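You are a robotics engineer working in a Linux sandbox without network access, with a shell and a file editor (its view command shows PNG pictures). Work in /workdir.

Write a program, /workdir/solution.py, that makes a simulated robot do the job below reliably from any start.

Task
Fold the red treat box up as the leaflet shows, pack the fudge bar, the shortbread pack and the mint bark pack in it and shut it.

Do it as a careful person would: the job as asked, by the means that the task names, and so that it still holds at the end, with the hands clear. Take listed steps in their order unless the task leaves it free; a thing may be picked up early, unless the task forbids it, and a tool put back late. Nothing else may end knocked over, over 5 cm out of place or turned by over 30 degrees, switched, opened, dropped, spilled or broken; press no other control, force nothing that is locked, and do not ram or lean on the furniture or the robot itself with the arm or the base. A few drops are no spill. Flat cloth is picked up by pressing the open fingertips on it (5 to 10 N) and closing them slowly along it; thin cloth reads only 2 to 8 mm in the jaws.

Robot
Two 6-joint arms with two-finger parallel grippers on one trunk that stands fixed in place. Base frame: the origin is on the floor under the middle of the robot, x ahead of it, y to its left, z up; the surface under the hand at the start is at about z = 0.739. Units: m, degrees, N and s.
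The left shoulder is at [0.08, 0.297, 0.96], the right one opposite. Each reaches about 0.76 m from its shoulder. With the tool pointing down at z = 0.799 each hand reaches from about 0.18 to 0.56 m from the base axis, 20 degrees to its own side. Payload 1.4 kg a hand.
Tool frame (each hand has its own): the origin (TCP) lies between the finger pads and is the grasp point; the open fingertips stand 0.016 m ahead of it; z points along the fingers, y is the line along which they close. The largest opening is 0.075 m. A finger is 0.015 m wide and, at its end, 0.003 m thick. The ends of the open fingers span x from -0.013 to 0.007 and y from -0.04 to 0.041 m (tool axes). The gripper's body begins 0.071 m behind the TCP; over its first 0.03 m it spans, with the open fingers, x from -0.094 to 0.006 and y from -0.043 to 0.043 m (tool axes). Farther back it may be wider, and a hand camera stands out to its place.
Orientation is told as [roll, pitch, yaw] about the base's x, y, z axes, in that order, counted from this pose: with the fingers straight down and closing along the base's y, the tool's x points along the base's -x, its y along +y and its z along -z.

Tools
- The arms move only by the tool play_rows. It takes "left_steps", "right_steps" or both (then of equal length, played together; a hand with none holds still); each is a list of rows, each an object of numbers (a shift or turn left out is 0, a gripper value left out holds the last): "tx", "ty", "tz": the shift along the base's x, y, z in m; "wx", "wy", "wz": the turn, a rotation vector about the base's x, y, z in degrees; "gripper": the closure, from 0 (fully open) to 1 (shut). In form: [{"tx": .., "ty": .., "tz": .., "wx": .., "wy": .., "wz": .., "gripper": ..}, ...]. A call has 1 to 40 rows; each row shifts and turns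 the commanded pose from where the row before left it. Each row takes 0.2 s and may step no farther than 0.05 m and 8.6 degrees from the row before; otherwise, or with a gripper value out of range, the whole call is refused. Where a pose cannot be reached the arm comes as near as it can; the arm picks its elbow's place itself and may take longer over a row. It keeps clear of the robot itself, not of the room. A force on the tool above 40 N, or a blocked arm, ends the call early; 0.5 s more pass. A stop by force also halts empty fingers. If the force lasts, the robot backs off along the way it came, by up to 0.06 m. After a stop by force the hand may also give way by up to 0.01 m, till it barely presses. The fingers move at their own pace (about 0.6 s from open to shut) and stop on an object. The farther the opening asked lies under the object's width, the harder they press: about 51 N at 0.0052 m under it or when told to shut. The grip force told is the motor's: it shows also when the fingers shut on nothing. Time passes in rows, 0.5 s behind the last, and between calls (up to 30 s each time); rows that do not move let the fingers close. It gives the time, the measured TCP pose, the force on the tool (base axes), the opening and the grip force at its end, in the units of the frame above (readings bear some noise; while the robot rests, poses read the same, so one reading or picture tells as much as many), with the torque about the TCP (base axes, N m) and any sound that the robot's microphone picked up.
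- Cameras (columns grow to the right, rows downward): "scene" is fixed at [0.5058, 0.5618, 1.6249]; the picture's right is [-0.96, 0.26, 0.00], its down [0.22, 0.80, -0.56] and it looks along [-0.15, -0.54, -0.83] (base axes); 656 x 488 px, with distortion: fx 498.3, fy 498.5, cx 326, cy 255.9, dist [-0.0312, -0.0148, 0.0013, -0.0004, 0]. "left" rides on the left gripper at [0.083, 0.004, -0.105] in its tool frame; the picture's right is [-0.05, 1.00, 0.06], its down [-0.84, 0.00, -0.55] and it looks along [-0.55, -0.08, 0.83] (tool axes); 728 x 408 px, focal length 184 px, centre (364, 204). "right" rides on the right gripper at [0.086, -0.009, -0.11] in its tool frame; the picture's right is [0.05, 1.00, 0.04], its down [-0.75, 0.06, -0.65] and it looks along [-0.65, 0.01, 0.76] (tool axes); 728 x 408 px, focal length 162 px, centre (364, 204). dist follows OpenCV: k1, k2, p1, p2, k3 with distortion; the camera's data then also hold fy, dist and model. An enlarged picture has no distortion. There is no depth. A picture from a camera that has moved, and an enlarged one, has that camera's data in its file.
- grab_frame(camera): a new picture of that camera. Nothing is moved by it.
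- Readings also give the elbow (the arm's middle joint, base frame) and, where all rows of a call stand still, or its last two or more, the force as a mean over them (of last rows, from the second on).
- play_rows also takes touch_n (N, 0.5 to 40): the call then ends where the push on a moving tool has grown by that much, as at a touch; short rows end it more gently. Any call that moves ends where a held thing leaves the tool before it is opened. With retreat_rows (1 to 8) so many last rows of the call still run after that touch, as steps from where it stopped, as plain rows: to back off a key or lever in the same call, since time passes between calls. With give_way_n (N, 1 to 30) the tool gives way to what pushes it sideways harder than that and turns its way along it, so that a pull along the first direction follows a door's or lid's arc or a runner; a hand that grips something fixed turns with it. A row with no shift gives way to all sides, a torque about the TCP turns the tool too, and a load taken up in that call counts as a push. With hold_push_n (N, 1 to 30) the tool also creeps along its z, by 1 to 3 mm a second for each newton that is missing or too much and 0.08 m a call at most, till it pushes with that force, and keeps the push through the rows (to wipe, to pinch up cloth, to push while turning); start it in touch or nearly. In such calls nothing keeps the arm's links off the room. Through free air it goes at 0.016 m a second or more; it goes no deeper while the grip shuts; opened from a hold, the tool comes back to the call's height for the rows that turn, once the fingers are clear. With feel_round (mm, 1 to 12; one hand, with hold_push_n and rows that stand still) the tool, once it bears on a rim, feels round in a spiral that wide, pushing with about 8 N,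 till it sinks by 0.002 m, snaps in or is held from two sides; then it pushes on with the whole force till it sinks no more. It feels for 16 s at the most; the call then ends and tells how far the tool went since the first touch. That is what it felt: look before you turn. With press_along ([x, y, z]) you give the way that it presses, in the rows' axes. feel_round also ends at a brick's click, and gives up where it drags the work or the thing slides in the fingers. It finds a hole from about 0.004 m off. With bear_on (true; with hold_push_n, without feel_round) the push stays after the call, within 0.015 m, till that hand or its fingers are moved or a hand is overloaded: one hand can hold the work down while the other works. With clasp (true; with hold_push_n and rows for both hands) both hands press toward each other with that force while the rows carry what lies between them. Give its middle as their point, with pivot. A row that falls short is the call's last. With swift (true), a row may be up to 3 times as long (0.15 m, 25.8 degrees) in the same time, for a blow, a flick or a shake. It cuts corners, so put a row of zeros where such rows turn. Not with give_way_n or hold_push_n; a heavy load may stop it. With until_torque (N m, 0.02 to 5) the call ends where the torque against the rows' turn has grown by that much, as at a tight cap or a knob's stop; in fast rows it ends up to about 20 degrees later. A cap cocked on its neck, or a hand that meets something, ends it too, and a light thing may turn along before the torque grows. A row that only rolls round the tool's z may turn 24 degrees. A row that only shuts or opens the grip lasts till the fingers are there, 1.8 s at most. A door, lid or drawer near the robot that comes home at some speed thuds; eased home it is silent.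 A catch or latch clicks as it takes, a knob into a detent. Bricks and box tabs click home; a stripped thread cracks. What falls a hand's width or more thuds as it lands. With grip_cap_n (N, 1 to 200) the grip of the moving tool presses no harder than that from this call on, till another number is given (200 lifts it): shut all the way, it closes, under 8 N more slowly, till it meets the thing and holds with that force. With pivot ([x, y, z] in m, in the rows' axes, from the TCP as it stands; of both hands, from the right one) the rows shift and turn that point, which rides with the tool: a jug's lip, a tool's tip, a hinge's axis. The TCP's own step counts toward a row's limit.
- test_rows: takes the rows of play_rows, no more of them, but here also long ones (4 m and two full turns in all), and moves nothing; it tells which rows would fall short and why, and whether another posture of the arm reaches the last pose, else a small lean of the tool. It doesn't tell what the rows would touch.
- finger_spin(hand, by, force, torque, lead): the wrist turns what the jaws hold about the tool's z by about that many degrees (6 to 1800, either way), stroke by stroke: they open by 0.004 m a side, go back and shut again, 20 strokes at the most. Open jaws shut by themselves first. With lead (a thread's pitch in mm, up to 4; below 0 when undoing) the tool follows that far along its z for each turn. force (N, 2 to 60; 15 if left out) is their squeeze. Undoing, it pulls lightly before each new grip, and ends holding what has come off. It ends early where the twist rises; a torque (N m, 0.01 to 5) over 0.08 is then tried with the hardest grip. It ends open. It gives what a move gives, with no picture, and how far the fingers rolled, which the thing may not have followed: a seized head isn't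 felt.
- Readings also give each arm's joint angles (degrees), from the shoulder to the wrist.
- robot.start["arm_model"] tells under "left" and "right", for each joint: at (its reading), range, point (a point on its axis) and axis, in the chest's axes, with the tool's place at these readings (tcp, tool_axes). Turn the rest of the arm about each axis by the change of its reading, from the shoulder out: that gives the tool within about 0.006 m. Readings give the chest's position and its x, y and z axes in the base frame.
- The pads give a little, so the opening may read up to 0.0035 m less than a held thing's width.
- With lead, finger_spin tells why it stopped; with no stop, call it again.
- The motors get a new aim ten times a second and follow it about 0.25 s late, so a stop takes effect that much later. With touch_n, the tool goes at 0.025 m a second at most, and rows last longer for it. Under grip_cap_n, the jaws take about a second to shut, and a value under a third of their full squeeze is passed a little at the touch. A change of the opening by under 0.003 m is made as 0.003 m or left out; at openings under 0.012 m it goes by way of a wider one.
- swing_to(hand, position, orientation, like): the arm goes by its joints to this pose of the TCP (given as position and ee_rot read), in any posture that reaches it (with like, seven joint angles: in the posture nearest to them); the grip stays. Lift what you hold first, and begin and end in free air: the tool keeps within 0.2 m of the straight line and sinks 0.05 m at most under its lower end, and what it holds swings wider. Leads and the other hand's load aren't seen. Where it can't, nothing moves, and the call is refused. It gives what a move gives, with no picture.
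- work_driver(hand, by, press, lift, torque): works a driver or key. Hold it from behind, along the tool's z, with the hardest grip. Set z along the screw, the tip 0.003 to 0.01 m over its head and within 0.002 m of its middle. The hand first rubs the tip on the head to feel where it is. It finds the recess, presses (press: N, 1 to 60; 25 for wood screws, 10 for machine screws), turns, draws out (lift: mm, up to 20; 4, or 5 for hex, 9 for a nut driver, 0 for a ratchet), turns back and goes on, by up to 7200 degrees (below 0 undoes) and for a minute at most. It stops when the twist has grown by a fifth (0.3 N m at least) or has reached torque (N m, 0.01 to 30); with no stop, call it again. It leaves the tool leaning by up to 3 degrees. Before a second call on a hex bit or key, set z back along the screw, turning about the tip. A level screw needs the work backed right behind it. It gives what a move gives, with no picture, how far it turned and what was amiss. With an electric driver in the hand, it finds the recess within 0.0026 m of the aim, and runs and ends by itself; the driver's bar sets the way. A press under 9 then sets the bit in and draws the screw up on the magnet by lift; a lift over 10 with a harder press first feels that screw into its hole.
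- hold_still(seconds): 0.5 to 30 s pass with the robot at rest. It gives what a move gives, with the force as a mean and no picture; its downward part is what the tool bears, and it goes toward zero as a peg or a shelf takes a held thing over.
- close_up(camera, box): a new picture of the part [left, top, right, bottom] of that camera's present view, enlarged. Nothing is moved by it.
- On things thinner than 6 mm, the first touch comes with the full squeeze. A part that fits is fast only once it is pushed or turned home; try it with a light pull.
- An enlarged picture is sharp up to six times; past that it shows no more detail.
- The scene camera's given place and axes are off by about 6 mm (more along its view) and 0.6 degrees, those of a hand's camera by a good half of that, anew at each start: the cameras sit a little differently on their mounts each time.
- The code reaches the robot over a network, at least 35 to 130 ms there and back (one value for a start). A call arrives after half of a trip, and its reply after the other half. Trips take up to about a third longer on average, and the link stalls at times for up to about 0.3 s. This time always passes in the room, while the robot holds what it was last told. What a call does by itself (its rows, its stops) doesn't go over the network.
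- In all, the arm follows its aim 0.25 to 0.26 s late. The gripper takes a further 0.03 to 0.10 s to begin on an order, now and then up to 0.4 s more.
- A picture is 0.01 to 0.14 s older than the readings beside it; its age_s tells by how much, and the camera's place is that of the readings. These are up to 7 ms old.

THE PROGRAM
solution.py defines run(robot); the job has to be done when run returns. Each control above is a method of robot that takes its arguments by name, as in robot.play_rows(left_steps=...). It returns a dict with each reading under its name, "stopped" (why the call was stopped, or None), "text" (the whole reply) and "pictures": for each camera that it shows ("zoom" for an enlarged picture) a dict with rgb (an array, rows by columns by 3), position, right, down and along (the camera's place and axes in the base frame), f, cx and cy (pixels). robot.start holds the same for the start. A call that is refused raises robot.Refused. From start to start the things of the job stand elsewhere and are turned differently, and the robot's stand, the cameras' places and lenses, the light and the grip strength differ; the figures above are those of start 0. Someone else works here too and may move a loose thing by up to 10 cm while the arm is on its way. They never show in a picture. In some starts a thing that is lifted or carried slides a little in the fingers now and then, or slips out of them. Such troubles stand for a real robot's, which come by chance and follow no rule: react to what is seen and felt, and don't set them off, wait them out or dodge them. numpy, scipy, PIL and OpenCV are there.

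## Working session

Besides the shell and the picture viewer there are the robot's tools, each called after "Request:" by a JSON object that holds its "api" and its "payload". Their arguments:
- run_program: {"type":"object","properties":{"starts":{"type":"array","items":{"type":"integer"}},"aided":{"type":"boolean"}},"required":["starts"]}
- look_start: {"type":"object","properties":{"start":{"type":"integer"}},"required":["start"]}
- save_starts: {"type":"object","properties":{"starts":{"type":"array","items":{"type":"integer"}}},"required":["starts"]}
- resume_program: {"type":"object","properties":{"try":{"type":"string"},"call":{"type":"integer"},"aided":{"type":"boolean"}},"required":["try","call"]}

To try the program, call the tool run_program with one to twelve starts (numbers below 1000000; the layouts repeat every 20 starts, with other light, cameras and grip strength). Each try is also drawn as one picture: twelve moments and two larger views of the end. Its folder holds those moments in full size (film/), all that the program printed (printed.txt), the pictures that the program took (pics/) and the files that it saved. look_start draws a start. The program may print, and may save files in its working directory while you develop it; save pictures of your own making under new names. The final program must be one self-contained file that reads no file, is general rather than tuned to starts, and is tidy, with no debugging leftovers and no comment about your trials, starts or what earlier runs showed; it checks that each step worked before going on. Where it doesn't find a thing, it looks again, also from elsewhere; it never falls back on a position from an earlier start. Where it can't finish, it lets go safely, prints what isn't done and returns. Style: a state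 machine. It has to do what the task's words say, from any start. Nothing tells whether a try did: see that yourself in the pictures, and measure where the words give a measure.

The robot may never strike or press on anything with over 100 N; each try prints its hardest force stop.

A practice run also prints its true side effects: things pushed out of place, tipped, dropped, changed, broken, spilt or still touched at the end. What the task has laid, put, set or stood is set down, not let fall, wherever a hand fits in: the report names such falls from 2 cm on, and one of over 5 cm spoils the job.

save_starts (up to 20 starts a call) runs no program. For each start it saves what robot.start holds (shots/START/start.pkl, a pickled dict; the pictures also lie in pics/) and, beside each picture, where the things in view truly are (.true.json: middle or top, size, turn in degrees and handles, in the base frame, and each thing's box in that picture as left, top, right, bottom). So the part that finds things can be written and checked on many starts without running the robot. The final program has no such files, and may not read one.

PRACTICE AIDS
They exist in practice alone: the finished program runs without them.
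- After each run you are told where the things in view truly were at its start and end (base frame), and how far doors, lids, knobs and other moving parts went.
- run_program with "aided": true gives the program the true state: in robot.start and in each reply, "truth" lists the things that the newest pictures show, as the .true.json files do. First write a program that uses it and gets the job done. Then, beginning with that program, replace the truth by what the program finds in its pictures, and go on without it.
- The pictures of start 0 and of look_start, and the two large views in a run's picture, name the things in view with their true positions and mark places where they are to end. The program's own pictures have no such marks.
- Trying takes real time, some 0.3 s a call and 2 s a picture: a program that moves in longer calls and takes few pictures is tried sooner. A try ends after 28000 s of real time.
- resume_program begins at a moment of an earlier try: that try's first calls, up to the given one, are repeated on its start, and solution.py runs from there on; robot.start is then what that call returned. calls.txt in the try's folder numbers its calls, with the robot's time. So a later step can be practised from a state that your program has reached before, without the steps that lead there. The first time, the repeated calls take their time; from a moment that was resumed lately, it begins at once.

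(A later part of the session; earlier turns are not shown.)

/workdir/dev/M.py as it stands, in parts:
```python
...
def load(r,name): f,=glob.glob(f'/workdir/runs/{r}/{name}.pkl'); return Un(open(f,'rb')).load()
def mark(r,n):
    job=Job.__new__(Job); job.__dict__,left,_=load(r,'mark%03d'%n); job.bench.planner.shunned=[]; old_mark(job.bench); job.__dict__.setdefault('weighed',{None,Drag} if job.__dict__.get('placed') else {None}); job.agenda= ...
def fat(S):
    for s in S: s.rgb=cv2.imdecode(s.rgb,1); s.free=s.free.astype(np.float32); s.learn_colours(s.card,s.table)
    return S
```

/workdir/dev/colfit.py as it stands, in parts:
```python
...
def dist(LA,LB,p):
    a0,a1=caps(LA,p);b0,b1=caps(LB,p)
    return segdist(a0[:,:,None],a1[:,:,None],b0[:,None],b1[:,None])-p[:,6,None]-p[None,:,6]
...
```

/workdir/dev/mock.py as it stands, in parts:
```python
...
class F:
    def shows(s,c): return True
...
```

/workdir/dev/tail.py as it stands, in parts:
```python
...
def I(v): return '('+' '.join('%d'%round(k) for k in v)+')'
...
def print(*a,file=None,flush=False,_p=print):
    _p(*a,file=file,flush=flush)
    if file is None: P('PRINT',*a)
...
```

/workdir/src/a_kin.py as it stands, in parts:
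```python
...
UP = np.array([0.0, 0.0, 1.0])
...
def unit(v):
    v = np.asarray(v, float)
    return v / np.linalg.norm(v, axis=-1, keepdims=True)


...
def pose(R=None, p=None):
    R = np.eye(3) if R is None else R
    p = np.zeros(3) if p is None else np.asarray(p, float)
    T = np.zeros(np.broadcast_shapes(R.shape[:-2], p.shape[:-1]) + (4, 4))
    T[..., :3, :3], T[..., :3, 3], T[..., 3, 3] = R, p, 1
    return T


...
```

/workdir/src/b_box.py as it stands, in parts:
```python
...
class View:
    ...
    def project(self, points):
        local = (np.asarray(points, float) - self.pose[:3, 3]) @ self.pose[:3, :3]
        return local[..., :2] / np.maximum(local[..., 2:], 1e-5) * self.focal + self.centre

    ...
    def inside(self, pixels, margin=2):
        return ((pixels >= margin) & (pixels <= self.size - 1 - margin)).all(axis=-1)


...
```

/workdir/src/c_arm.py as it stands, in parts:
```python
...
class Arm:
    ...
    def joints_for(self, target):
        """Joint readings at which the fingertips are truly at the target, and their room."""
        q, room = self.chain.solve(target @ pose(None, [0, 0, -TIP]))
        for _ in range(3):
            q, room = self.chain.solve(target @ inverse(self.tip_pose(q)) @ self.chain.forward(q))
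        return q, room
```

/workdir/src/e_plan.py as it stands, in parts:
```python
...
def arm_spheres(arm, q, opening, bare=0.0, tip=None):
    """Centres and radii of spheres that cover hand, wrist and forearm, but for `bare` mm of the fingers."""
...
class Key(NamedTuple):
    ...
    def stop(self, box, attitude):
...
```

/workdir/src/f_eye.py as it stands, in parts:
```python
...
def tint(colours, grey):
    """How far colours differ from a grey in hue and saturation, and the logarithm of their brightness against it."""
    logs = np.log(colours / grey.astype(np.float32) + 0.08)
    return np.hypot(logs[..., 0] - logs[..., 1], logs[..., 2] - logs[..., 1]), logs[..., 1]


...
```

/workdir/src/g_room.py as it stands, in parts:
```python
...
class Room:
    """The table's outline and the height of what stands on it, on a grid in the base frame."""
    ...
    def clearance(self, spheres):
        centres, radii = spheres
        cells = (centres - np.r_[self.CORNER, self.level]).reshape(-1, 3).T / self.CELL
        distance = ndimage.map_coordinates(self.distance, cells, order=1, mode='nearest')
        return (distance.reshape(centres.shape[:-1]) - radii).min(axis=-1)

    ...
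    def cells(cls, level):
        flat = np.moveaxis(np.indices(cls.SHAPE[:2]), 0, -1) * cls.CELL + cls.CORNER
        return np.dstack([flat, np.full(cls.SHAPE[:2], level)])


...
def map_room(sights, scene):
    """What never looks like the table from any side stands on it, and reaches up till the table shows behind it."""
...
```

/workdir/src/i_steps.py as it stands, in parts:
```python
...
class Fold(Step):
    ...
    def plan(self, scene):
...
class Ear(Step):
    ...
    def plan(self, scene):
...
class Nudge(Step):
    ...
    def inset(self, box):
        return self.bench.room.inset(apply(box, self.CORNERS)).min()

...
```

View /workdir/runs/094_start49/film.png

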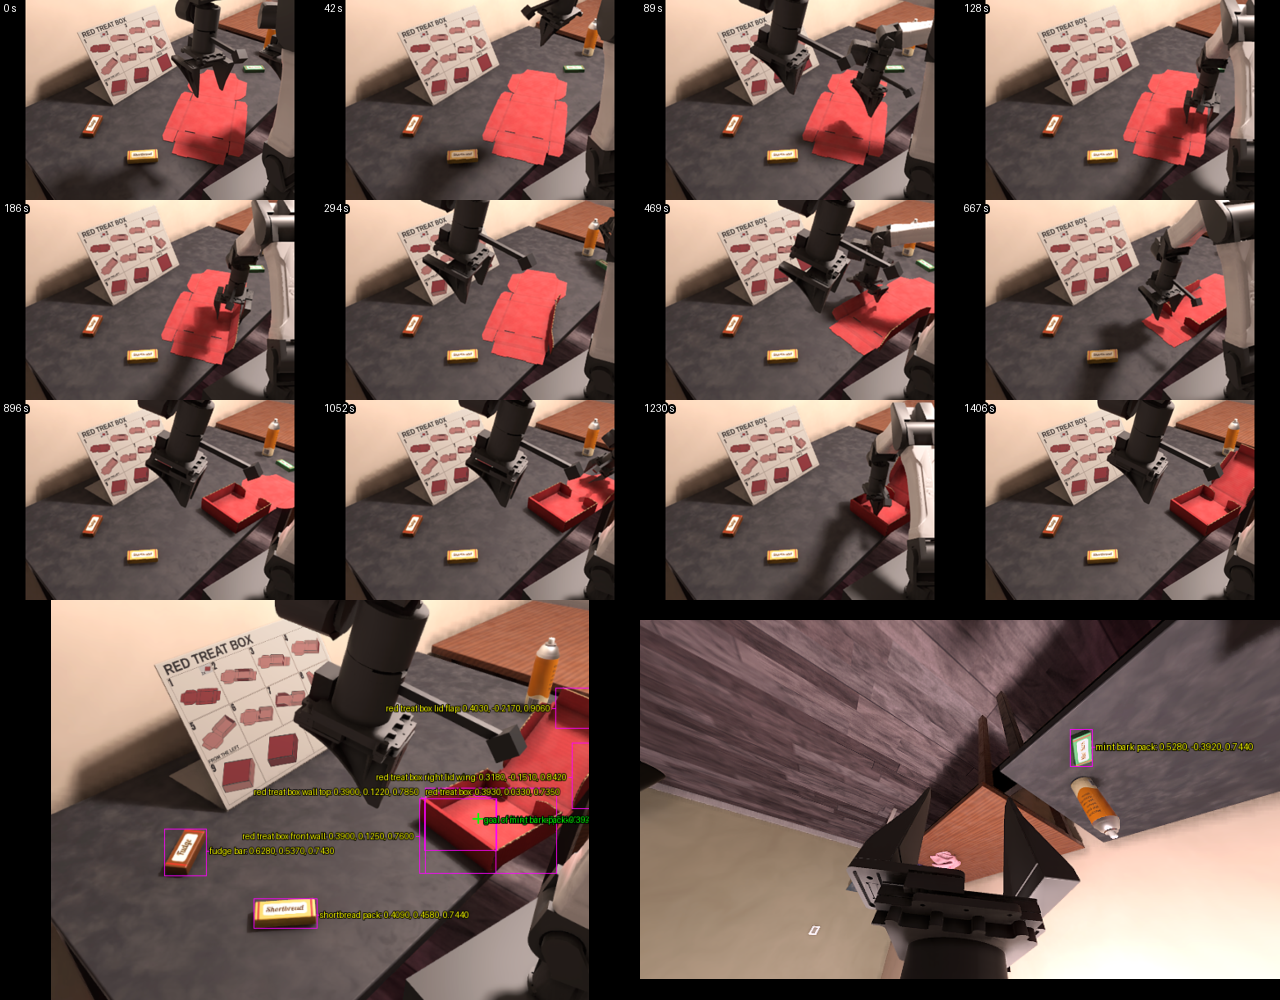

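```bash
cd /workdir && cat src/g_room.py; sed -n 60,160p src/a_kin.py; grep -n "mbp" runs/093_start49/out.txt | cut -c1-200 | head
```

```text
# ---- Seeing the table and the packs ----

PACK_HUES = {'mint bark pack': (135, 50), 'shortbread pack': (50, 19), 'fudge bar': (4, 26)}


class Room:
    """The table's outline and the height of what stands on it, on a grid in the base frame."""
    CELL = 0.01
    CORNER = np.array([-0.1, -1.0])
    SHAPE = 115, 210, 42

    def __init__(self, level, heights, edges=(), bare=False):
        self.level, self.heights, self.edges, self.bare = level, heights, np.reshape(edges, (-1, 3)), bare
        solid = np.arange(self.SHAPE[2]) * self.CELL < np.broadcast_to(heights, self.SHAPE[:2])[..., None]
        solid[-1, :, 0] = True
        self.distance = (ndimage.distance_transform_edt(~solid).astype(np.float32) - 0.5) * self.CELL

    def clearance(self, spheres):
        centres, radii = spheres
        cells = (centres - np.r_[self.CORNER, self.level]).reshape(-1, 3).T / self.CELL
        distance = ndimage.map_coordinates(self.distance, cells, order=1, mode='nearest')
        return (distance.reshape(centres.shape[:-1]) - radii).min(axis=-1)

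    def without(self, pack):
        """The room less what a pack and its shadow were taken for."""
        near = block_clearance(self.cells(pack[2, 3])[..., None, :], 0, [Block(pack, PACK_HALF)]) < 0.04
        return Room(self.level, self.heights * ~near, self.edges, self.bare) if np.any(self.heights * near) else self

    def inset(self, points):
        """How far points lie within the table's edges."""
        return (self.edges[:, 2] - points[..., :2] @ self.edges[:, :2].T).min(axis=-1, initial=1.0)

    @classmethod
    def cells(cls, level):
        flat = np.moveaxis(np.indices(cls.SHAPE[:2]), 0, -1) * cls.CELL + cls.CORNER
        return np.dstack([flat, np.full(cls.SHAPE[:2], level)])


def contrast_map(sights, ground):
    """For points at the table's level, from -0.5 to 0.5: whether the pictures agree that the colour changes there."""
    total, count = np.zeros((2,) + ground.shape[:2], np.float32)
    for sight in sights:
        pixels = sight.project(ground)
        steep = unit(sight.pose[:3, 3] - ground)[..., 2] > 0.3
        shown = ndimage.binary_erosion(sight.shows(pixels) & steep, iterations=2)
        logs = cv2.GaussianBlur(np.log(sample(sight.rgb, pixels) / sight.table + 0.15), (0, 0), 1)
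        slope = np.sqrt(np.square(np.gradient(logs, axis=(0, 1))).sum(axis=(0, 3)) / 3)
        total += shown * (np.minimum(slope / 0.06, 1) - 0.5)
        count += shown
    return total / (count + 0.5)


def table_edges(sights, scene, cell=0.005, cells=200):
    """The near, right and left edge: lines of contrast, square to each other, with plain table within them."""
    middle = apply(scene.box, [0, 0.075, -HALF_CARD * MM])
    ground, above = plane_grid(middle, cells, cell), middle + 20 * UP
    blank = cast(panel_frames(scene.box, scene.angles), above, ground - above) > 0
    contrast = contrast_map(sights, ground) * ~ndimage.binary_dilation(blank, iterations=4)

    def best_line(turned):
        """The row, short of the middle one, that is most like an edge with the table in the rows after it."""
        within = cv2.blur(turned, (5, 7))[8:cells]
        scores = (np.maximum(turned[:cells - 8], 0) * np.maximum(0.05 - within, 0)).sum(axis=1)
        return scores.max(), scores.argmax()

    fits = []
    for angle in np.arange(-45, 45.1, 0.5):
        turned = cv2.warpAffine(contrast, cv2.getRotationMatrix2D((cells, cells), angle, 1), contrast.shape)
        near = best_line(turned.T)
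        table = turned[:, near[1]:near[1] + int(0.55 / cell)]
        scores, rows = zip(near, best_line(table), best_line(table[::-1]))
        normals = np.array([(cos(angle + way), sin(angle + way)) for way in (180, -90, 90)])
        fits.append((sum(scores), np.c_[normals, normals @ middle[:2] + (cells + 1 - np.array(rows)) * cell]))
    return max(fits, key=lambda fit: fit[0])[1]


def leaflet_slope(feet, places, blank):
    """A cap on heights: the one wide thing is the leaflet, which leans back from the side that faces the blank."""
    labels, _ = ndimage.label(feet)
    caps = np.ones(feet.shape)
    for label in np.flatnonzero(np.bincount(labels.ravel())[1:] > 400) + 1:
        wide = (labels == label) & (np.linalg.norm(places - blank, axis=-1) < 0.6)
        if wide.any():
            depths = places[wide] @ np.array([(cos(angle), sin(angle)) for angle in range(-70, 71, 2)]).T
            depths -= depths.min(axis=0)
            caps[wide] = 0.02 + 1.7 * depths[:, (depths < 0.025).sum(axis=0).argmax()]
    return caps


def map_room(sights, scene):
    """What never looks like the table from any side stands on it, and reaches up till the table shows behind it."""
    level = scene.box[2, 3] - HALF_CARD * MM
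    ground = Room.cells(level)
    origin = ground.mean(axis=(0, 1)) + 20 * UP
    ours = cast(panel_frames(scene.box, scene.angles), origin, ground - origin) > 0
    ours |= scene.pack_clearance((ground[..., None, :], 0)) < 0.012
    ours = ndimage.binary_dilation(ours, iterations=2)
    voxels = ground[:, :, None] + np.arange(0, 0.27, 0.02)[:, None] * UP
    shown, plain = np.zeros((2,) + voxels.shape[:3], np.float32)
    for sight in sights:
        off, bright = tint(cv2.GaussianBlur(sight.rgb.astype(np.float32), (0, 0), 1), sight.table)
        like_table = ((off < 0.13 - 0.1 * np.clip(bright, -1, 0)) & (bright < 0.5)).astype(np.float32)
        pixels = sight.project(voxels)
        steep = unit(sight.pose[:3, 3] - voxels)[..., 2] > 0.4
        shown += sight.shows(pixels) & steep
        plain += sight.shows(pixels) & steep & (sample(cv2.medianBlur(like_table, 5), pixels) > 0.9)
    edges = table_edges(sights, scene)
    inset = edges[:, 2] - ground[..., :2] @ edges[:, :2].T
    solid = plain <= 0.2 * shown
    feet = solid[..., 0] & (shown[..., 0] > 0) & ~ours & (inset.min(axis=-1) > 0.02)
    feet = ndimage.binary_opening(feet, np.ones((3, 3)))
    heights = feet * (np.cumprod(solid, axis=-1).sum(axis=-1) + 1) * 0.02
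    heights = np.minimum(heights, leaflet_slope(feet, ground[..., :2], scene.box[:2, 3]))
    heights[(inset[..., 0] > 0) & (inset.min(axis=-1) < -0.03)] = 0.05
    map_room.debug = np.where(ours | (shown[..., 0] == 0), 0, 2 * plain[..., 0] / np.maximum(shown[..., 0], 1) - 1.1), feet  # DEV
    return Room(level, heights, edges, (ours | ~solid[..., 0]) & (inset.min(axis=-1) > 0))


def pack_templates(cell):
    """For each turn of a pack: how its wrapper's colour and its label's brightness are laid out."""
    turns, templates = np.arange(0, 180, 5), []
    grid = plane_grid(np.zeros(3), int(0.076 / cell), cell) / MM
    for angle in turns:
        along, aside = np.moveaxis(np.abs(grid @ turn(UP, angle)), -1, 0)[:2]
        label, core, top, near, far = (np.clip((np.minimum(a - along, b - aside)) * MM / cell + 0.5, 0, 1)
                                       for a, b in ((33, 11), (37, 13), (50, 20), (54, 24), (66, 36)))
        label, rim, round_about = (area / area.sum() for area in (label, top - core, far - near))
        layers = rim - 0.6 * label - 0.4 * round_about, 0.5 * (label - round_about)
        templates.append(np.dstack(layers).astype(np.float32))
    return turns, templates


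def find_pack(name, sights, middle, reach, cell=0.003):
    """The pose of a pack that stands on a level near the middle, and how well it matches (up to about 1)."""
    turns, templates = pack_templates(cell)
    cells, border = int(reach / cell), len(templates[0]) // 2
    grid = plane_grid(middle + 2 * PACK_HALF * UP, cells + border, cell)
    features, weights = np.zeros(grid.shape[:2] + (2,)), np.full(grid.shape[:2], 0.01)
    for sight in sights:
        pixels, way = sight.project(grid), sight.pose[:3, 3] - grid
        detail = np.minimum(sight.focal[0] * MM * way[..., 2] / (way * way).sum(axis=-1), 0.7)
        weight = sight.shows(pixels) * (detail * unit(way)[..., 2]) ** 2
        colours = sample(sight.rgb, pixels) / sight.table.astype(np.float32) + np.float32(0.04)
        hue, saturation, _ = cv2.split(cv2.cvtColor(colours, cv2.COLOR_RGB2HSV))
        off = np.abs((hue - PACK_HUES[name][0] + 180) % 360 - 180) / PACK_HUES[name][1]
        wrapper = np.clip(4 - 3.2 * off, 0, 1) * np.clip(saturation / 0.3 - 0.4, 0, 1)
        features += weight[..., None] * np.dstack([wrapper, np.log(np.clip(colours.min(axis=-1), 0.7, 2.0))])
        weights += weight
    features = (features / weights[..., None]).astype(np.float32)
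    colour, label = (np.array([cv2.matchTemplate(features[..., n], template[..., n], cv2.TM_CCORR)
                               for template in templates])
                     for n in (0, 1))
    scores = colour + np.minimum(label, colour)
    n, row, column = np.unravel_index(scores.argmax(), scores.shape)
    before, peak, after = scores[[n - 1, n, (n + 1) % len(turns)], row, column]
    angle = turns[n] + 2.5 * (after - before) / max(2 * peak - before - after, 1e-6)
    return pose(turn(UP, angle), grid[row + border, column + border] - PACK_HALF * UP), float(peak)

def pose(R=None, p=None):
    R = np.eye(3) if R is None else R
    p = np.zeros(3) if p is None else np.asarray(p, float)
    T = np.zeros(np.broadcast_shapes(R.shape[:-2], p.shape[:-1]) + (4, 4))
    T[..., :3, :3], T[..., :3, 3], T[..., 3, 3] = R, p, 1
    return T


def inverse(T):
    R = np.swapaxes(T[..., :3, :3], -1, -2)
    return pose(R, -(R @ T[..., :3, 3:])[..., 0])


def apply(T, points):
    """A point, or rows of points, moved by a pose or by each of a stack of poses."""
    points = np.asarray(points, float)
    if points.ndim == 1:
        return T[..., :3, :3] @ points + T[..., :3, 3]
    return points @ np.swapaxes(T[..., :3, :3], -1, -2) + T[..., None, :3, 3]


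def about(point, axis, degrees):
    R = turn(axis, degrees)
    return pose(R, np.asarray(point, float) - R @ point)


def blend(A, B, s):
    w = matrix_rotvec(B[:3, :3] @ A[:3, :3].T)
    return pose(rotvec_matrix(w * s) @ A[:3, :3], A[:3, 3] + s * (B[:3, 3] - A[:3, 3]))


def gap(A, B):
    """Shift and rotation vector (radians) that lead from pose A to pose B."""
    return np.r_[B[:3, 3] - A[:3, 3], matrix_rotvec(B[:3, :3] @ A[:3, :3].T)]


def spin(axis, angle):
    """Rotation matrices about the x (0), y (1) or z (2) axis for an array of angles."""
    angle = np.asarray(angle, float)
    R = np.zeros(angle.shape + (3, 3))
    i, j = (axis + 1) % 3, (axis + 2) % 3
    R[..., axis, axis] = 1
    R[..., i, i] = R[..., j, j] = np.cos(angle)
    R[..., j, i] = np.sin(angle)
    R[..., i, j] = -R[..., j, i]
    return R


class Chain:
    """Closed-form kinematics of one arm. Joint angles are in radians; all methods take stacks, too."""
    JOINTS = [0, 1, 3, 4, 5, 6]
    SHOULDER = np.array([0.02, 0, 0])
    UPPER = np.array([0, 0, 0.264])
    FORE = np.array([0.245, 0, 0.06])
    NECK = np.array([0, 0, -0.074])
    WRIST = np.array([-0.044, 0, -0.1663])

    def __init__(self, model, chest):
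        self.low, self.high = np.radians(model['range'])[self.JOINTS].T
        self.root = np.array(chest) + np.array(model['point'][0]) * [1, 1, 0]
        self.side = np.sign(self.root[1])

    def links(self, q):
        """Poses of the upper arm, the forearm, the neck (at the wrist) and the tool."""
        q = np.moveaxis(np.asarray(q, float), -1, 0)
        yaw = spin(2, -self.side * q[0])
        upper = pose(yaw @ spin(1, q[1]), self.root + yaw @ self.SHOULDER)
        fore = upper @ pose(spin(1, q[2] - math.pi / 2), self.UPPER)
        neck = fore @ pose(spin(1, q[3] - math.pi / 2), self.FORE) @ pose(None, self.NECK)
        hand = spin(0, self.side * (q[4] - math.pi / 2)) @ spin(2, self.side * q[5]) @ TOOL_DOWN
        return upper, fore, neck, neck @ pose(hand, -hand @ self.WRIST)

    def forward(self, q):
        return self.links(q)[3]

    def axes(self, q):
        """The tool's pose, a point on each joint's axis and the axes."""
        upper, fore, neck, tool = self.links(q)
        across, wrist = upper[..., :3, 1], neck[..., :3, 3]
        points = self.root, upper[..., :3, 3], fore[..., :3, 3], apply(fore, self.FORE), wrist, wrist
        axes = -self.side * UP, across, across, across, self.side * neck[..., :3, 0], -self.side * tool[..., :3, 2]
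        return tool, np.stack(np.broadcast_arrays(*points), -2), np.stack(np.broadcast_arrays(*axes), -2)

    def solve(self, tool):
        """Joint angles for a tool pose and the least room that they have to a joint's end."""
        R = tool[..., :3, :3]
        wrist = tool[..., :3, 3] + R @ self.WRIST - self.root
        azimuth = np.arctan2(wrist[..., 1], wrist[..., 0])
        local = spin(2, -azimuth) @ R @ TOOL_DOWN
        pitch = np.arctan2(local[..., 0, 2], local[..., 2, 2])
        hand = spin(1, -pitch) @ local
        out = np.hypot(wrist[..., 0], wrist[..., 1]) - self.SHOULDER[0] - self.NECK[2] * np.sin(pitch)
        up = wrist[..., 2] - self.NECK[2] * np.cos(pitch)
        a, b, c = self.UPPER[2], np.linalg.norm(self.FORE), np.hypot(out, up)
        shoulder = np.arctan2(out, up) - np.arccos(np.clip((a * a + c * c - b * b) / (2 * a * c), -1, 1))
        elbow = np.arccos(np.clip((c * c - a * a - b * b) / (2 * a * b), -1, 1)) + math.asin(self.FORE[2] / b)
        q = np.stack([-self.side * azimuth, shoulder, elbow, pitch + math.pi - shoulder - elbow,
                      math.pi / 2 + self.side * np.arctan2(-hand[..., 1, 2], hand[..., 2, 2]),
                      self.side * np.arctan2(-hand[..., 0, 1], hand[..., 0, 0])], axis=-1)
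        return q, np.minimum(np.minimum(q - self.low, self.high - q).min(axis=-1), 20 * (a + b - c))
6:pack 28 mbp 0.66 (575 -229 59) err (-5 -3 180) true (588 -238 -121)
66:RE SetAside:mbp Drag:_(408 60 -174) 38s
67:MARK 148 SetAside:mbp
68:ACT 148 t231 SetAside:mbp R(282 484 92)z(-32 -11 -94)x(89 31 -34)-2
69:pack 154 mbp 0.77 (579 -229 60) err (-9 1 -179) true (588 -238 -121)
77:pack 167 mbp 0.62 (520 -382 171) err (-5 -10 1) true (528 -392 170)
```

```bash
cd /workdir && cat dev/M.py; cat src/c_arm.py | sed -n 1,75p; ls shots | head -60 | tr '\n' ' '; ls runs/094_start49 | grep -v look | tr '\n' ' '; cat dev/tail.py | head -80
```

```text
"""offline: load marks of real runs"""
import sys,io,glob
sys.path.insert(0,'/workdir/dev')
src=''.join(open(f).read() for f in sorted(glob.glob('/workdir/src/*.py')))+open('/workdir/dev/tail.py').read().replace("open('out.txt','w')","sys.stdout").replace("if file is None: P('PRINT',*a)","pass").replace("with open(name,'wb') as f: Pk(f).dump(o)","pass")
exec(src); SPY=None
np.set_printoptions(precision=2, suppress=True, linewidth=200)
def load(r,name): f,=glob.glob(f'/workdir/runs/{r}/{name}.pkl'); return Un(open(f,'rb')).load()
def mark(r,n):
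    job=Job.__new__(Job); job.__dict__,left,_=load(r,'mark%03d'%n); job.bench.planner.shunned=[]; old_mark(job.bench); job.__dict__.setdefault('weighed',{None,Drag} if job.__dict__.get('placed') else {None}); job.agenda=leaflet(job.bench)[-left:]; return job
def fat(S):
    for s in S: s.rgb=cv2.imdecode(s.rgb,1); s.free=s.free.astype(np.float32); s.learn_colours(s.card,s.table)
    return S


# ---- The arms ----

HANDS = ('left', 'right')
OTHER = {'left': 'right', 'right': 'left'}
TIP = 0.016
FULL_OPENING = 0.075

# The arm as capsules, in mm: link, two ends, radius.
LIMBS = np.array([(3, 7, 0, 12, -50, 0, -59, 8), (3, 3, 56, -83, 3, -56, -83, 6), (3, -92, 64, -76, -92, -64, -76, 8),
                  (3, -45, 0, -120, -45, 0, -168, 31), (3, -8, 0, -118, 98, 0, -122, 10),
                  (2, 27, 0, 14, 73, 0, -4, 32), (2, 72, 0, 22, -3, 0, 62, 31), (2, 9, 1, 62, 9, -1, 62, 48),
                  (1, 30, 0, 61, 250, 0, 55, 33), (0, 0, 0, 0, 0, 0, 264, 36)])
LIMB_BEADS = 0, 0, 0, 3, 9, 3, 3, 1, 10, 9
TRUNK_FRONT = 0.162
PLATE_HEIGHTS = 0.82, 0.85


def segment_distance(a0, a1, b0, b1):
    u, v, w = a1 - a0, b1 - b0, a0 - b0
    uu, uv, vv, uw, vw = ((x * y).sum(-1) for x, y in ((u, u), (u, v), (v, v), (u, w), (v, w)))
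    s = np.clip((uv * vw - vv * uw) / (uu * vv - uv * uv + 1e-14), 0, 1)
    t = np.clip((uv * s + vw) / vv, 0, 1)
    s = np.clip((uv * t - uw) / uu, 0, 1)
    return np.linalg.norm(w + s[..., None] * u - t[..., None] * v, axis=-1)


def limb_ends(chain, q):
    """Both ends of every capsule, shaped (..., capsule, 2, 3)."""
    frames = np.stack(chain.links(q), axis=-3)[..., LIMBS[:, 0], :, :]
    ends = LIMBS[:, 1:7].reshape(-1, 2, 3) * MM
    return ends @ np.swapaxes(frames[..., :3, :3], -1, -2) + frames[..., None, :3, 3]


def arms_clearance(one, other):
    a, b = one[..., :, None, :, :], other[..., None, :, :, :]
    distance = segment_distance(a[..., 0, :], a[..., 1, :], b[..., 0, :], b[..., 1, :])
    return (distance - (LIMBS[:, 7, None] + LIMBS[:, 7]) * MM).min(axis=(-1, -2))


def trunk_clearance(ends):
    """How far hand and wrist keep from the plate that the arms stand on, and from the shoulders above it."""
    x, y, z = np.moveaxis(ends[..., :8, :, :], -1, 0)
    ahead, above = x - TRUNK_FRONT + np.maximum(np.abs(y) - 0.42, 0) * 3, z - 0.905
    plate = np.hypot(np.maximum(ahead, 0), np.maximum(above, 0)) + np.minimum(np.maximum(ahead, above), 0)
    return (np.minimum(plate, ahead + 0.07) - LIMBS[:8, 7, None] * MM).min(axis=(-1, -2))


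class Arm:
    """One arm: its readings, its commanded pose and the errors that lie between them and the truth.

    Poses that the rest of the program deals in are true poses of the fingertip frame, which is the
    tool frame moved to the end of the fingers."""
    # Base shift and tilt, joint offsets, sag per N m, camera shift and tilt, posture-bound rest.
    ERROR_MEAN = np.r_[np.zeros(12), np.radians([0, 0.03, 0.06, 0.6, 0.6, 0.6]), np.zeros(12)]
    ERROR_SPREAD = np.r_[[0.006] * 3, np.radians([0.8, 1.0, 0.3]), np.radians([1, 1.2, 1.2, 1.5, 2, 1.5]),
                         np.radians([0.001, 0.05, 0.08, 0.2, 0.4, 0.4]), [0.004, 0.003, 0.008],
                         np.radians([0.4] * 3), [0.0009] * 3, np.radians([0.2] * 3)]
    FRICTION_LAG = np.radians([0.35, 0.55, 0.27, 0.58, 0.62, 0.6])
    LAG_PER_NM = np.radians([0, 0.055, 0.12, 0.28, 0.2, 0])
    STIFFNESS = np.array([78.0, 76.0, 74.0, 9.0, 9.0, 9.0])
    WEIGHTS = 9.81 * np.array([0, 1.47, 0.98, 0.47, 0.40, 0.6])
    MASS_SHARES = np.diag([1, 0.5, 0.5, 0.3, 0, 0]) + np.diag([0, 0.5, 0.5, 0.7, 1], 1)

    def __init__(self, name, start):
        self.name = name
        self.chain = Chain(start['arm_model'][name], start['chest position'])
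        self.errors = self.ERROR_MEAN.copy()
        self.push = np.zeros(6)
        self.lead = np.zeros(6)
        self.read(start)
        self.commanded = self.reading.copy()
        self.aim = self.q.copy()
        self.jaws = self.opening
0 1 10 11 12 13 14 15 16 17 18 19 2 20 21 22 23 24 25 26 27 28 29 3 30 31 32 33 34 35 36 37 38 39 4 5 6 7 8 9 calls.txt film film.png mark459.pkl mark486.pkl mark500.pkl mark568.pkl mark636.pkl mark662.pkl mark684.pkl mark703.pkl out.txt pack707.pkl pack718.pkl pack724.pkl pack736.pkl pack742.pkl pack754.pkl pack760.pkl pack772.pkl pack778.pkl pack790.pkl pack796.pkl pics printed.txt solution.py 

import pickle, io, time, base64, zlib, traceback
OUT=open('out.txt','w')
def P(*a): print(' '.join(' '.join(str(x).split()) for x in a),file=OUT,flush=True)
def I(v): return '('+' '.join('%d'%round(k) for k in v)+')'
TN={'front wall':'front','wall top':'top','inner wall':'inner','back wall':'back','lid':'lid','lid flap':'flap'}
for a_,s_ in (('right','+'),('left','-')):
    TN.update({a_+' side':'side'+s_,a_+' front ear':'front ear'+s_,a_+' back ear':'back ear'+s_,a_+' lid wing':'wing'+s_})
def short(n): return ''.join(w[0] for w in n.split())+n[-1]*(n[-1] in '+-') if ' ' in n else n
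def boxs(T): return I(np.r_[T[:2,3]*1000,heading(T)])
def tag(s): return type(s).__name__+':'+short(getattr(s,'name','_'))
class Spy:
    def __init__(s,robot): s.r=robot; s.start=robot.start; s.Refused=robot.Refused; s.n=0; s.angles={}; s.seen=[]; s.box=None; s.packs={}; s.tilt=0; s.time=0; s.shown={}; s.take(robot.start)
    def __getattr__(s,name):
        def call(**k):
            s.n+=1; r=getattr(s.r,name)(**k); s.take(r); return r
        return call
    def take(s,r):
        T={t['name']:t for t in r.get('truth') or []}; s.seen=[]; s.time=r.get('time',s.time)
        for n,t in T.items():
            if n[14:] in TN: s.angles[TN[n[14:]]]=t['now']; s.seen.append(TN[n[14:]])
            if n in PACK_HUES: s.packs[n]=pose(turn(UP,t['yaw']),t['centre'])
        if 'red treat box' in T: t=T['red treat box']; s.box=pose(turn(UP,t['yaw']),t['centre']); s.tilt=t['tilt']
    def news(s):
        o=[]
        if s.box is not None and (s.shown.get('box') is None or np.abs(gap(s.box,s.shown['box'])*[1,1,1,.1,.1,.1]).max()>0.0019): s.shown['box']=s.box; o.append('B'+boxs(s.box))
        if s.tilt: o.append(f'tilt{s.tilt}')
        for k,v in s.angles.items():
            if abs(v-s.shown.get(k,0))>2.4: o.append(f"{short(k)}={v:.0f}"); s.shown[k]=v
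        return o
class Pk(pickle.Pickler):
    def persistent_id(s,o):
        if isinstance(o,Spy): return 'SPY'
        if isinstance(o,type) and globals().get(o.__name__) is o and o.__module__==Rig.__module__: return o.__name__
class Un(pickle.Unpickler):
    def persistent_load(s,n): return globals()[n]
Room.__getstate__=lambda s:(s.level,np.float16(s.heights),s.edges,s.bare)
Room.__setstate__=lambda s,v:s.__init__(v[0],np.float64(v[1]),*v[2:])
def dump(o,name):
    with open(name,'wb') as f: Pk(f).dump(o)
def slim(S):
    out=[]
    for s in S:
        c=Sight.__new__(Sight); c.__dict__={k:v for k,v in s.__dict__.items() if k!='cover'}; c.rgb=cv2.imencode('.jpg',s.rgb,[1,97,cv2.IMWRITE_JPEG_SAMPLING_FACTOR,cv2.IMWRITE_JPEG_SAMPLING_FACTOR_444])[1]; c.free=s.free.astype(bool); out.append(c)
    return out
def wrap(cls,name):
    def deco(f):
        old=getattr(cls,name); setattr(cls,name,lambda *a,**k:f(old,*a,**k))
    return deco
@wrap(Tracker,'observe')
def _(old,T,sights,doubts=(),**k):
    dump((T,slim(sights),doubts,k,SPY.box,SPY.angles),'look%03d.pkl'%SPY.n); t=time.process_time()
    fit=old(T,sights,doubts,**k); A=T.angles; D=[n for d in doubts for n in d]
    off=[f"{short(n)}~{A[n]:.0f}/{SPY.angles.get(n,0):.0f}"+'?'*(n not in SPY.seen)+'*'*bool(fit and not fit.shows(n)) for n in A if n in D or n in SPY.seen and abs(A[n]-SPY.angles[n])>4]
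    P('  look',SPY.n,''.join(s.camera[0] for s in sights),*['%.2f'%f.share for f in T.fits],boxs(T.box),*off,'%.0fs'%(time.process_time()-t)); del T.fits; return fit
@wrap(Bench,'note_pack')
def _(old,b,name,sights,*a):
    if len(sights)<4: dump((name,slim(sights),a,b.level,b.tracker.box,SPY.box,SPY.packs),'pack%03d.pkl'%SPY.n)
    r=old(b,name,sights,*a); o=[]
    if r and name in SPY.packs: E=inverse(b.tracker.box@inverse(SPY.box)@SPY.packs[name])@b.packs[name]; o=['err',boxs(E),'true',boxs(SPY.packs[name])]
    P('  pack',SPY.n,short(name),'%.2f'%b.match,boxs(b.packs[name]) if r else '-',*o); return r
def say(b,hands):
    B=b.tracker.box; o=[]
    for h in hands:
        a=b.arms[h]; o+=[h[0].upper()+I(apply(inverse(B),a.tip_pose()[:3,3])*1000),'e'+I(B[:3,:3].T@gap(a.tip_pose(a.aim),a.tip_pose())[:3]*1000),'F'+I(B[:3,:3].T@a.force)]+['o%.0f/%.0f'%(a.opening*1000,b.rig.reply[h+'_gripper_force'])]*int(0.001<a.opening<0.073)
    P('do',SPY.n,*o,*SPY.news())
@wrap(Bench,'do')
def _(old,b,part,*a,**k):
    try: old(b,part,*a,**k)
    finally: say(b,[part.hand])
@wrap(Bench,'do_together')
def _(old,b,*a,**k):
    try: old(b,*a,**k)
    finally: say(b,[p.hand for p,_ in a])
def print(*a,file=None,flush=False,_p=print):
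    _p(*a,file=file,flush=flush)
    if file is None: P('PRINT',*a)
def run(robot):
    global SPY
```

```bash
cd /workdir && cat > /tmp/a.py <<'E'
from M import *
job=mark('094_start49',703); b=job.bench; room=b.room
G=Room.cells(0)
i0,i1=int((0.50+0.1)*100),int((0.78+0.1)*100); j0,j1=int((-0.60+1)*100),int((-0.32+1)*100)
print('   y:',' '.join('%3d'%(G[0,j,1]*100) for j in range(j0,j1)))
for i in range(i0,i1): print('%5.2f'%G[i,0,0],' '.join('%3d'%(room.heights[i,j]*100) if room.heights[i,j] else '  .' for j in range(j0,j1)))
step=job.agenda[0]
part,=step.plan(b.scene)
arm=b.arms[part.hand]
for k in part.role.keys[:3]:
    st=k.stop(b.tracker.box,part.attitude); q,_=arm.joints_for(st.pose)
    c,r=arm_spheres(arm,q,0.065,0,st.pose)
    d=np.array([room.clearance((c[n:n+1],r[n:n+1])) for n in range(len(r))])
    print(st.pose[:3,3],np.degrees(q)); 
    for n in range(len(r)-14,len(r)): print('  ',n,I((c[n]-[0,0,b.level])*1000),int(r[n]*1000),int(d[n]*1000))
E
dev/py /tmp/a.py; ls runs/093_start49/survey*; ls runs/094_start49/pics | tail -12
```

```text
   y: -60 -59 -58 -57 -56 -55 -54 -53 -52 -51 -50 -49 -48 -47 -46 -44 -43 -42 -42 -41 -40 -39 -38 -37 -36 -35 -34 -32
 0.50   .   .   .   .   .   .   .   .   .   .   .   .   .   .   .   .   .   .   .   .   .   .   .   .   .   .   .   .
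 0.51   .   .   .   .   .   .   .   .   .   .   .   .   .   .   .   .   .   .   .   .   .   .   .   .   .   .   .   .
 0.52   .   .   .   .   .   .   .   .   .   .   .   .   .   .   .   .   .   .   .   .   .   .   .   .   .   .   .   .
 0.53   .   .   .   .   .   .   .   .   .   .   .   .   .   .   .   .   .   .   .   .   .   .   .   .   .   .   .   .
 0.54   .   .   .   .   .   .   .   .   .   .   .   .   .   .   .   .   .   .   .   .   .   .   .   .   .   .   .   .
 0.55   .   .   .   .   .   .   .   .   .   .   .   .   .   .   .   .   .   .   .   .   .   .   .   .   .   .   .   .
 0.56   4   .   .   .   .   .   .   .   .   .   .   .   .   .   .   .   .   .   .   .   .   .   .   .   .   .   .   .
 0.57   4   .   .   .   .   .   .   .   .   .   .   .   .   .   .   .   .   .   .   .   .   .   .   .   .   .   .   .
 0.58   4   .   .   .   .   .   .   .   .   .   .   .   .   .   .   .   .   .   .   .   .   .   .   .   .   .   .   .
 0.59   4   .   .   .   .   .   .   .   .   .   .   .   .   .   .   .   .   .   .   .   .   .   .   .   .   .   .   .
 0.60   4   4   .   .   .   .   .   .   .   .   .   .   .   .   .   .   .   .   .   .   .   .   .   .   .   .   .   .
 0.61   4   4   .   .   .   .   .   .   .   .   .   .   .   .   .   .   .   .   .   .   .   .   .   .   .   .   .   .
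 0.62   4   4   .   .   .   .   .   .   .   .   .   .   .   .   .   .   .   .   .   .   .   .   .   .   .   .   .   .
 0.63   4   4   .   .   .   .   .   .   .   .   .   .   .   .   .   .   .   .   .   .   .   .   .   .   .   .   .   .
 0.64   4   4   4   .   .   .   .   .   .   .   .   .   .   .   .   .   .   .   .   .   .   .   .   .   .   .   .   .
 0.65   4   4   4   .   .   .   .   .   .   .   .   .   .   .   .   .   .   .   .   .   .   .   .   .   .   .   .   .
 0.66   4   4   4   .   .   .   .   .   .   .   .   .   .   .   .   .   .   .   .   .   .   .   .   .   .   .   .   .
 0.67   4   4   4   .   .   .   .   .   .   .   .   .   .   .   .   .   .   .   .   .   .   .   .   .   .   .   .   .
 0.68   4   4   4   .   .   .   .   .   .   .   .   .   .   .   .   .   .   .   .   .   .   .   .   .   .   .   .   .
 0.69   4   4   4   4   .   .   .   .   .   .   .   .   .   .   .   .   .   .   .   .   .   .   .   .   .   .   .   .
 0.70   4   4   4   4   .   .   .   .   .   .  30  30   4   4   .   .   .   .   .   .   .   .   .   .   .   .   .   .
 0.71   4   4   4   4   .   .   .   .   .   .  30  30   4   4   .   .   .   .   .   .   .   .   .   .   .   .   .   .
 0.72   4   4   4   4   .   .   .   .   .   .  30  30   4   4   .   .   .   .   .   .   .   .   .   .   .   .   .   .
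 0.73   4   4   4   4   4   .   .   .   .   .  30  30   4   .   .   .   .   .   .   .   .   .   .   .   .   .   .   .
 0.74   4   4   4   4   4   .   .   .   .   .   .   .   .   .   .   .   .   .   .   .   .   .   .   .   .   .   .   .
 0.75   4   4   4   4   4   .   .   .   .   .   .   .   .   .   .   .   .   .   .   .   .   .   .   .   .   .   .   .
 0.76   4   4   4   4   4   .   .   .   .   .   .   .   .   .   .   .   .   .   .   .   .   .   .   .   .   .   .   .
 0.77   4   4   4   4   4   4   .   .   .   .   .   .   .   .   .   .   .   .   .   .   .   .   .   .   .   .   .   .
[ 0.52 -0.38  0.81] [-10.89  63.24  44.05  70.3   92.02   0.87]
   60 (564 -389 214) 32 132
   61 (500 -379 204) 10 213
   62 (466 -373 204) 10 246
   63 (429 -367 201) 18 274
   64 (590 -394 266) 38 103
   65 (635 -400 274) 38 68
   66 (565 -389 253) 38 125
   67 (636 -400 248) 38 67
   68 (572 -394 314) 38 117
   69 (363 -365 399) 38 329
   70 (414 -372 379) 38 276
   71 (465 -378 359) 38 223
   72 (515 -385 339) 38 172
   73 (566 -392 319) 38 123
[ 0.52 -0.38  0.74] [-10.84  67.33  51.03  59.25  92.02   0.92]
   60 (564 -389 149) 32 132
   61 (500 -379 139) 10 213
   62 (466 -373 139) 10 244
   63 (429 -367 136) 18 251
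   64 (590 -393 201) 38 103
   65 (635 -400 209) 38 68
   66 (565 -389 188) 38 125
   67 (636 -399 183) 38 68
   68 (572 -394 249) 38 117
   69 (380 -369 371) 38 305
   70 (426 -375 342) 38 256
   71 (473 -380 313) 38 209
   72 (519 -386 283) 38 165
   73 (565 -392 254) 38 124
[ 0.52 -0.38  0.74] [-10.84  67.33  51.03  59.25  92.02   0.92]
   60 (564 -389 149) 32 132
   61 (500 -379 139) 10 213
   62 (466 -373 139) 10 244
   63 (429 -367 136) 18 251
   64 (590 -393 201) 38 103
   65 (635 -400 209) 38 68
   66 (565 -389 188) 38 125
   67 (636 -399 183) 38 68
   68 (572 -394 249) 38 117
   69 (380 -369 371) 38 305
   70 (426 -375 342) 38 256
   71 (473 -380 313) 38 209
   72 (519 -386 283) 38 165
   73 (565 -392 254) 38 124
runs/093_start49/survey.pkl
836_right.json
836_right.png
846_zoom.json
846_zoom.png
847_left.json
847_left.png
848_right.json
848_right.png
853_zoom.json
853_zoom.png
854_right.json
854_right.png
```

```bash
cd /workdir && cat dev/v5.py; sed -n 80,140p dev/tail.py | cut -c1-260; ls runs/*/survey.pkl | tr '\n' ' '
```

```text
"""draw the table edges of real surveys into the scene picture"""
from M import *
import sys
ims=[]
for r in sys.argv[1:]:
    S,sc,tb,tp=load(r,'survey'); S=fat(S); room=map_room(S,sc); ev,feet=map_room.debug
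    im=np.dstack([np.clip(ev*100+110,0,255)]*3).astype(np.uint8); G=Room.cells(0)
    im[feet]=(0,0,255); im[np.abs(room.inset(G))<0.006]=(0,255,0)
    for p in rim_points(panel_frames(sc.box,sc.angles)):
        i,j=((p[:2]-Room.CORNER)/Room.CELL).round().astype(int); im[i,j]=(255,0,0)
    s=[s for s in S if s.camera=='scene'][0]; pic=s.rgb[...,::-1].copy()
    for e in room.edges:
        pts=np.c_[e[:2]*e[2]+np.linspace(-1,1,200)[:,None]*[-e[1],e[0]],np.full(200,room.level)]; pts=pts[room.inset(pts)>-0.001]
        for p in s.project(pts):
            if s.inside(p): cv2.circle(pic,tuple(int(x) for x in p),2,(0,255,0),-1)
    e=room.edges; sys.stdout.write(r[9:]+' '+'%.1f near %.0f w %.0f'%(math.degrees(math.atan2(-e[0,1],-e[0,0])),-e[0,2]*1000,(e[1,2]+e[2,2])*1000)+' | ')
    t=cv2.resize(pic,(300,222),interpolation=cv2.INTER_AREA); cv2.putText(t,r,(3,14),0,.5,(0,255,255)); ims.append(t)
ims+=[0*ims[0]]*(-len(ims)%5)
cv2.imwrite('/workdir/dev/a.png',np.vstack([np.hstack(ims[i:i+5]) for i in range(0,len(ims),5)]))
    global SPY
    SPY=Spy(robot)
    if 'RES' in globals():
        job=Job.__new__(Job); job.__dict__,left,SPY.n=Un(io.BytesIO(zlib.decompress(base64.b85decode(RES)))).load()
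        job.bench.planner.shunned=[]; old_mark(job.bench); job.__dict__.setdefault('weighed',{None,Drag} if job.__dict__.get('placed') else {None}); job.agenda=leaflet(job.bench)[-left:]; state=job.choose
    else: job=Job(SPY); state=job.survey
    b=job.bench; b.overview.rgb=None; last=None
    if 'main' in globals(): state=main(job) or state
    while state:
        n=state.__name__; b.planner.why=[]; t=time.process_time()
        if n=='act':
            P('ACT',SPY.n,'t%d'%SPY.time,tag(job.agenda[0]),*[f'{p.hand[0].upper()}{I(p.role.keys[-1].at)}z{I(p.attitude[:,2]*100)}x{I(p.attitude[:,0]*100)}{p.merit:.0f}' for p in job.parts])
        if n=='plan' and job.agenda[0] is not last:
            last=job.agenda[0]; b.rig.reply={}; left=sum(not s.optional for s in job.agenda)
            dump(({**job.__dict__,'agenda':None,'parts':[]},left,SPY.n),'mark%03d.pkl'%SPY.n); P('MARK',SPY.n,tag(last))
            if globals().get('UNTIL','@') in tag(last): return
        try:
            state=state()
            if n=='survey': dump((slim(b.__dict__.pop('kept')),b.scene,SPY.box,SPY.packs),'survey.pkl')
            if n=='plan' and state!=job.act: P('  why',b.planner.why[-4:])
            if n=='rearrange': P('RE',*[tag(s)+(boxs(s.goal) if isinstance(s,Drag) else '') for s in job.agenda if s.optional],'%ds'%(time.process_time()-t))
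        except (Trouble, robot.Refused) as trouble:
            print(f'Setback in {n}: {trouble}.'); state=None if n=='leave' else job.recover
        except Exception:
            P('CRASH',traceback.format_exc()[-900:]); return
    job.report(); P('END',SPY.n,'t%d'%SPY.time,*[f'{short(k)}={v:.0f}' for k,v in SPY.angles.items()])
def old_mark(b):
    if 'stowed' not in b.__dict__:
        b.stowed=[]
        for n,T in list(b.packs.items()):
            p=(inverse(b.tracker.box)@T)[:2,3]/MM
            if abs(p).max()<75: b.stowed.append(p); del b.packs[n]
runs/075_start1/survey.pkl runs/077_start19/survey.pkl runs/077_start4/survey.pkl runs/077_start7/survey.pkl runs/077_start8/survey.pkl runs/081_start0/survey.pkl runs/081_start2/survey.pkl runs/081_start3/survey.pkl runs/081_start4/survey.pkl runs/081_start5/survey.pkl runs/081_start7/survey.pkl runs/086_start10/survey.pkl runs/086_start13/survey.pkl runs/086_start2/survey.pkl runs/086_start4/survey.pkl runs/086_start6/survey.pkl runs/086_start9/survey.pkl runs/088_start11/survey.pkl runs/088_start12/survey.pkl runs/088_start14/survey.pkl runs/088_start15/survey.pkl runs/088_start16/survey.pkl runs/088_start17/survey.pkl runs/088_start18/survey.pkl runs/092_start49/survey.pkl runs/093_start48/survey.pkl runs/093_start49/survey.pkl runs/093_start63/survey.pkl runs/093_start68/survey.pkl 
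```

```bash
cd /workdir && cat > /tmp/a.py <<'E'
from M import *
S,sc,tb,tp=load('093_start49','survey'); S=fat(S); room=map_room(S,sc)
lv=room.level
# can: scene pixel from the large view
c=np.array([0.64,-0.46,lv])
ims=[]
for s in S:
    p=s.project(np.array([c,c+[0,0,0.2]]))
    if not s.inside(p[0]): continue
    off,bright=tint(cv2.GaussianBlur(s.rgb.astype(np.float32),(0,0),1),s.table)
    like=((off<0.13-0.1*np.clip(bright,-1,0))&(bright<0.5))
    pic=s.rgb[...,::-1].copy(); pic2=pic.copy(); pic2[like]=(0,160,0)
    G=np.moveaxis(np.indices(s.rgb.shape[:2])[::-1],0,-1).astype(float); pic2[~s.shows(G)]//=3
    for im in (pic,pic2): cv2.line(im,*[tuple(int(v) for v in x) for x in p],(255,255,0),1)
    m=p.mean(0); t=[cv2.getRectSubPix(im,(160,160),tuple(m)) for im in (pic,pic2)]
    cv2.putText(t[0],s.camera[0]+' %.2f'%unit(s.pose[:3,3]-c)[2],(3,14),0,.5,(0,255,255)); ims.append(np.vstack(t))
cv2.imwrite('/workdir/dev/a.png',np.hstack(ims[:10]))
print(len(ims),room.edges)
E
dev/py /tmp/a.py
```

```text
10 [[-0.97 -0.23 -0.31]
 [ 0.23 -0.97  0.68]
 [-0.23  0.97  0.61]]
```

View /workdir/dev/a.png

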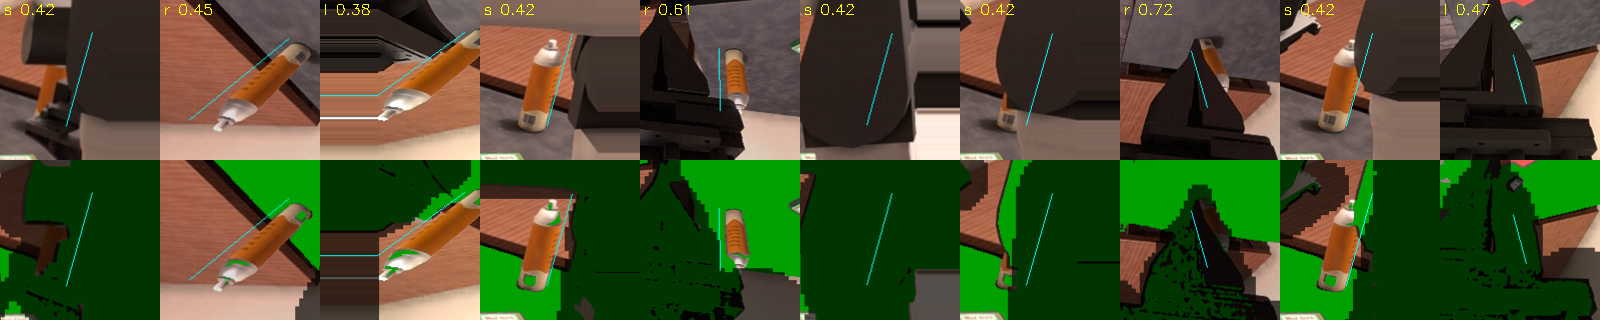

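```bash
cd /workdir && cat > dev/v6.py <<'E'
"""draw the mapped obstacles of real surveys into a top view made of all pictures"""
from M import *
import sys
ims=[]
for r in sys.argv[1:]:
    S,sc,tb,tp=load(r,'survey'); S=fat(S); room=map_room(S,sc)
    G=Room.cells(room.level)
    s=max([s for s in S if s.camera=='scene'],key=lambda s:s.free.mean()); pic=s.rgb[...,::-1].copy(); over=pic.copy()
    H=room.heights*(room.inset(G)>-0.02)
    for i,j in zip(*np.nonzero(H)):
        if min(math.dist(G[i,j,:2],(0.08,y)) for y in (0.3,-0.3))>0.72: continue
        p=s.project(np.array([G[i,j],G[i,j]+H[i,j]*UP]))
        if s.inside(p[0],-50):
            cv2.circle(over,tuple(int(x) for x in p[0]),2,(255,0,0),-1); cv2.circle(over,tuple(int(x) for x in p[1]),2,(0,255,0),-1)
    t=cv2.resize(cv2.addWeighted(pic,.45,over,.55,0),(400,298),interpolation=cv2.INTER_AREA); cv2.putText(t,r,(3,14),0,.5,(0,255,255)); ims.append(t)
ims+=[0*ims[0]]*(-len(ims)%4)
cv2.imwrite('/workdir/dev/a.png',np.vstack([np.hstack(ims[i:i+4]) for i in range(0,len(ims),4)]))
E
dev/py dev/v6.py 075_start1 077_start19 077_start8 081_start0 081_start3 081_start5 081_start7 086_start10 086_start13 086_start2 086_start4 086_start6 ; cp dev/a.png dev/b.png; dev/py dev/v6.py 086_start9 088_start1{1,2,4,5,6,7,8} 093_start{48,49,63,68}
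```

```text
(no output)
```

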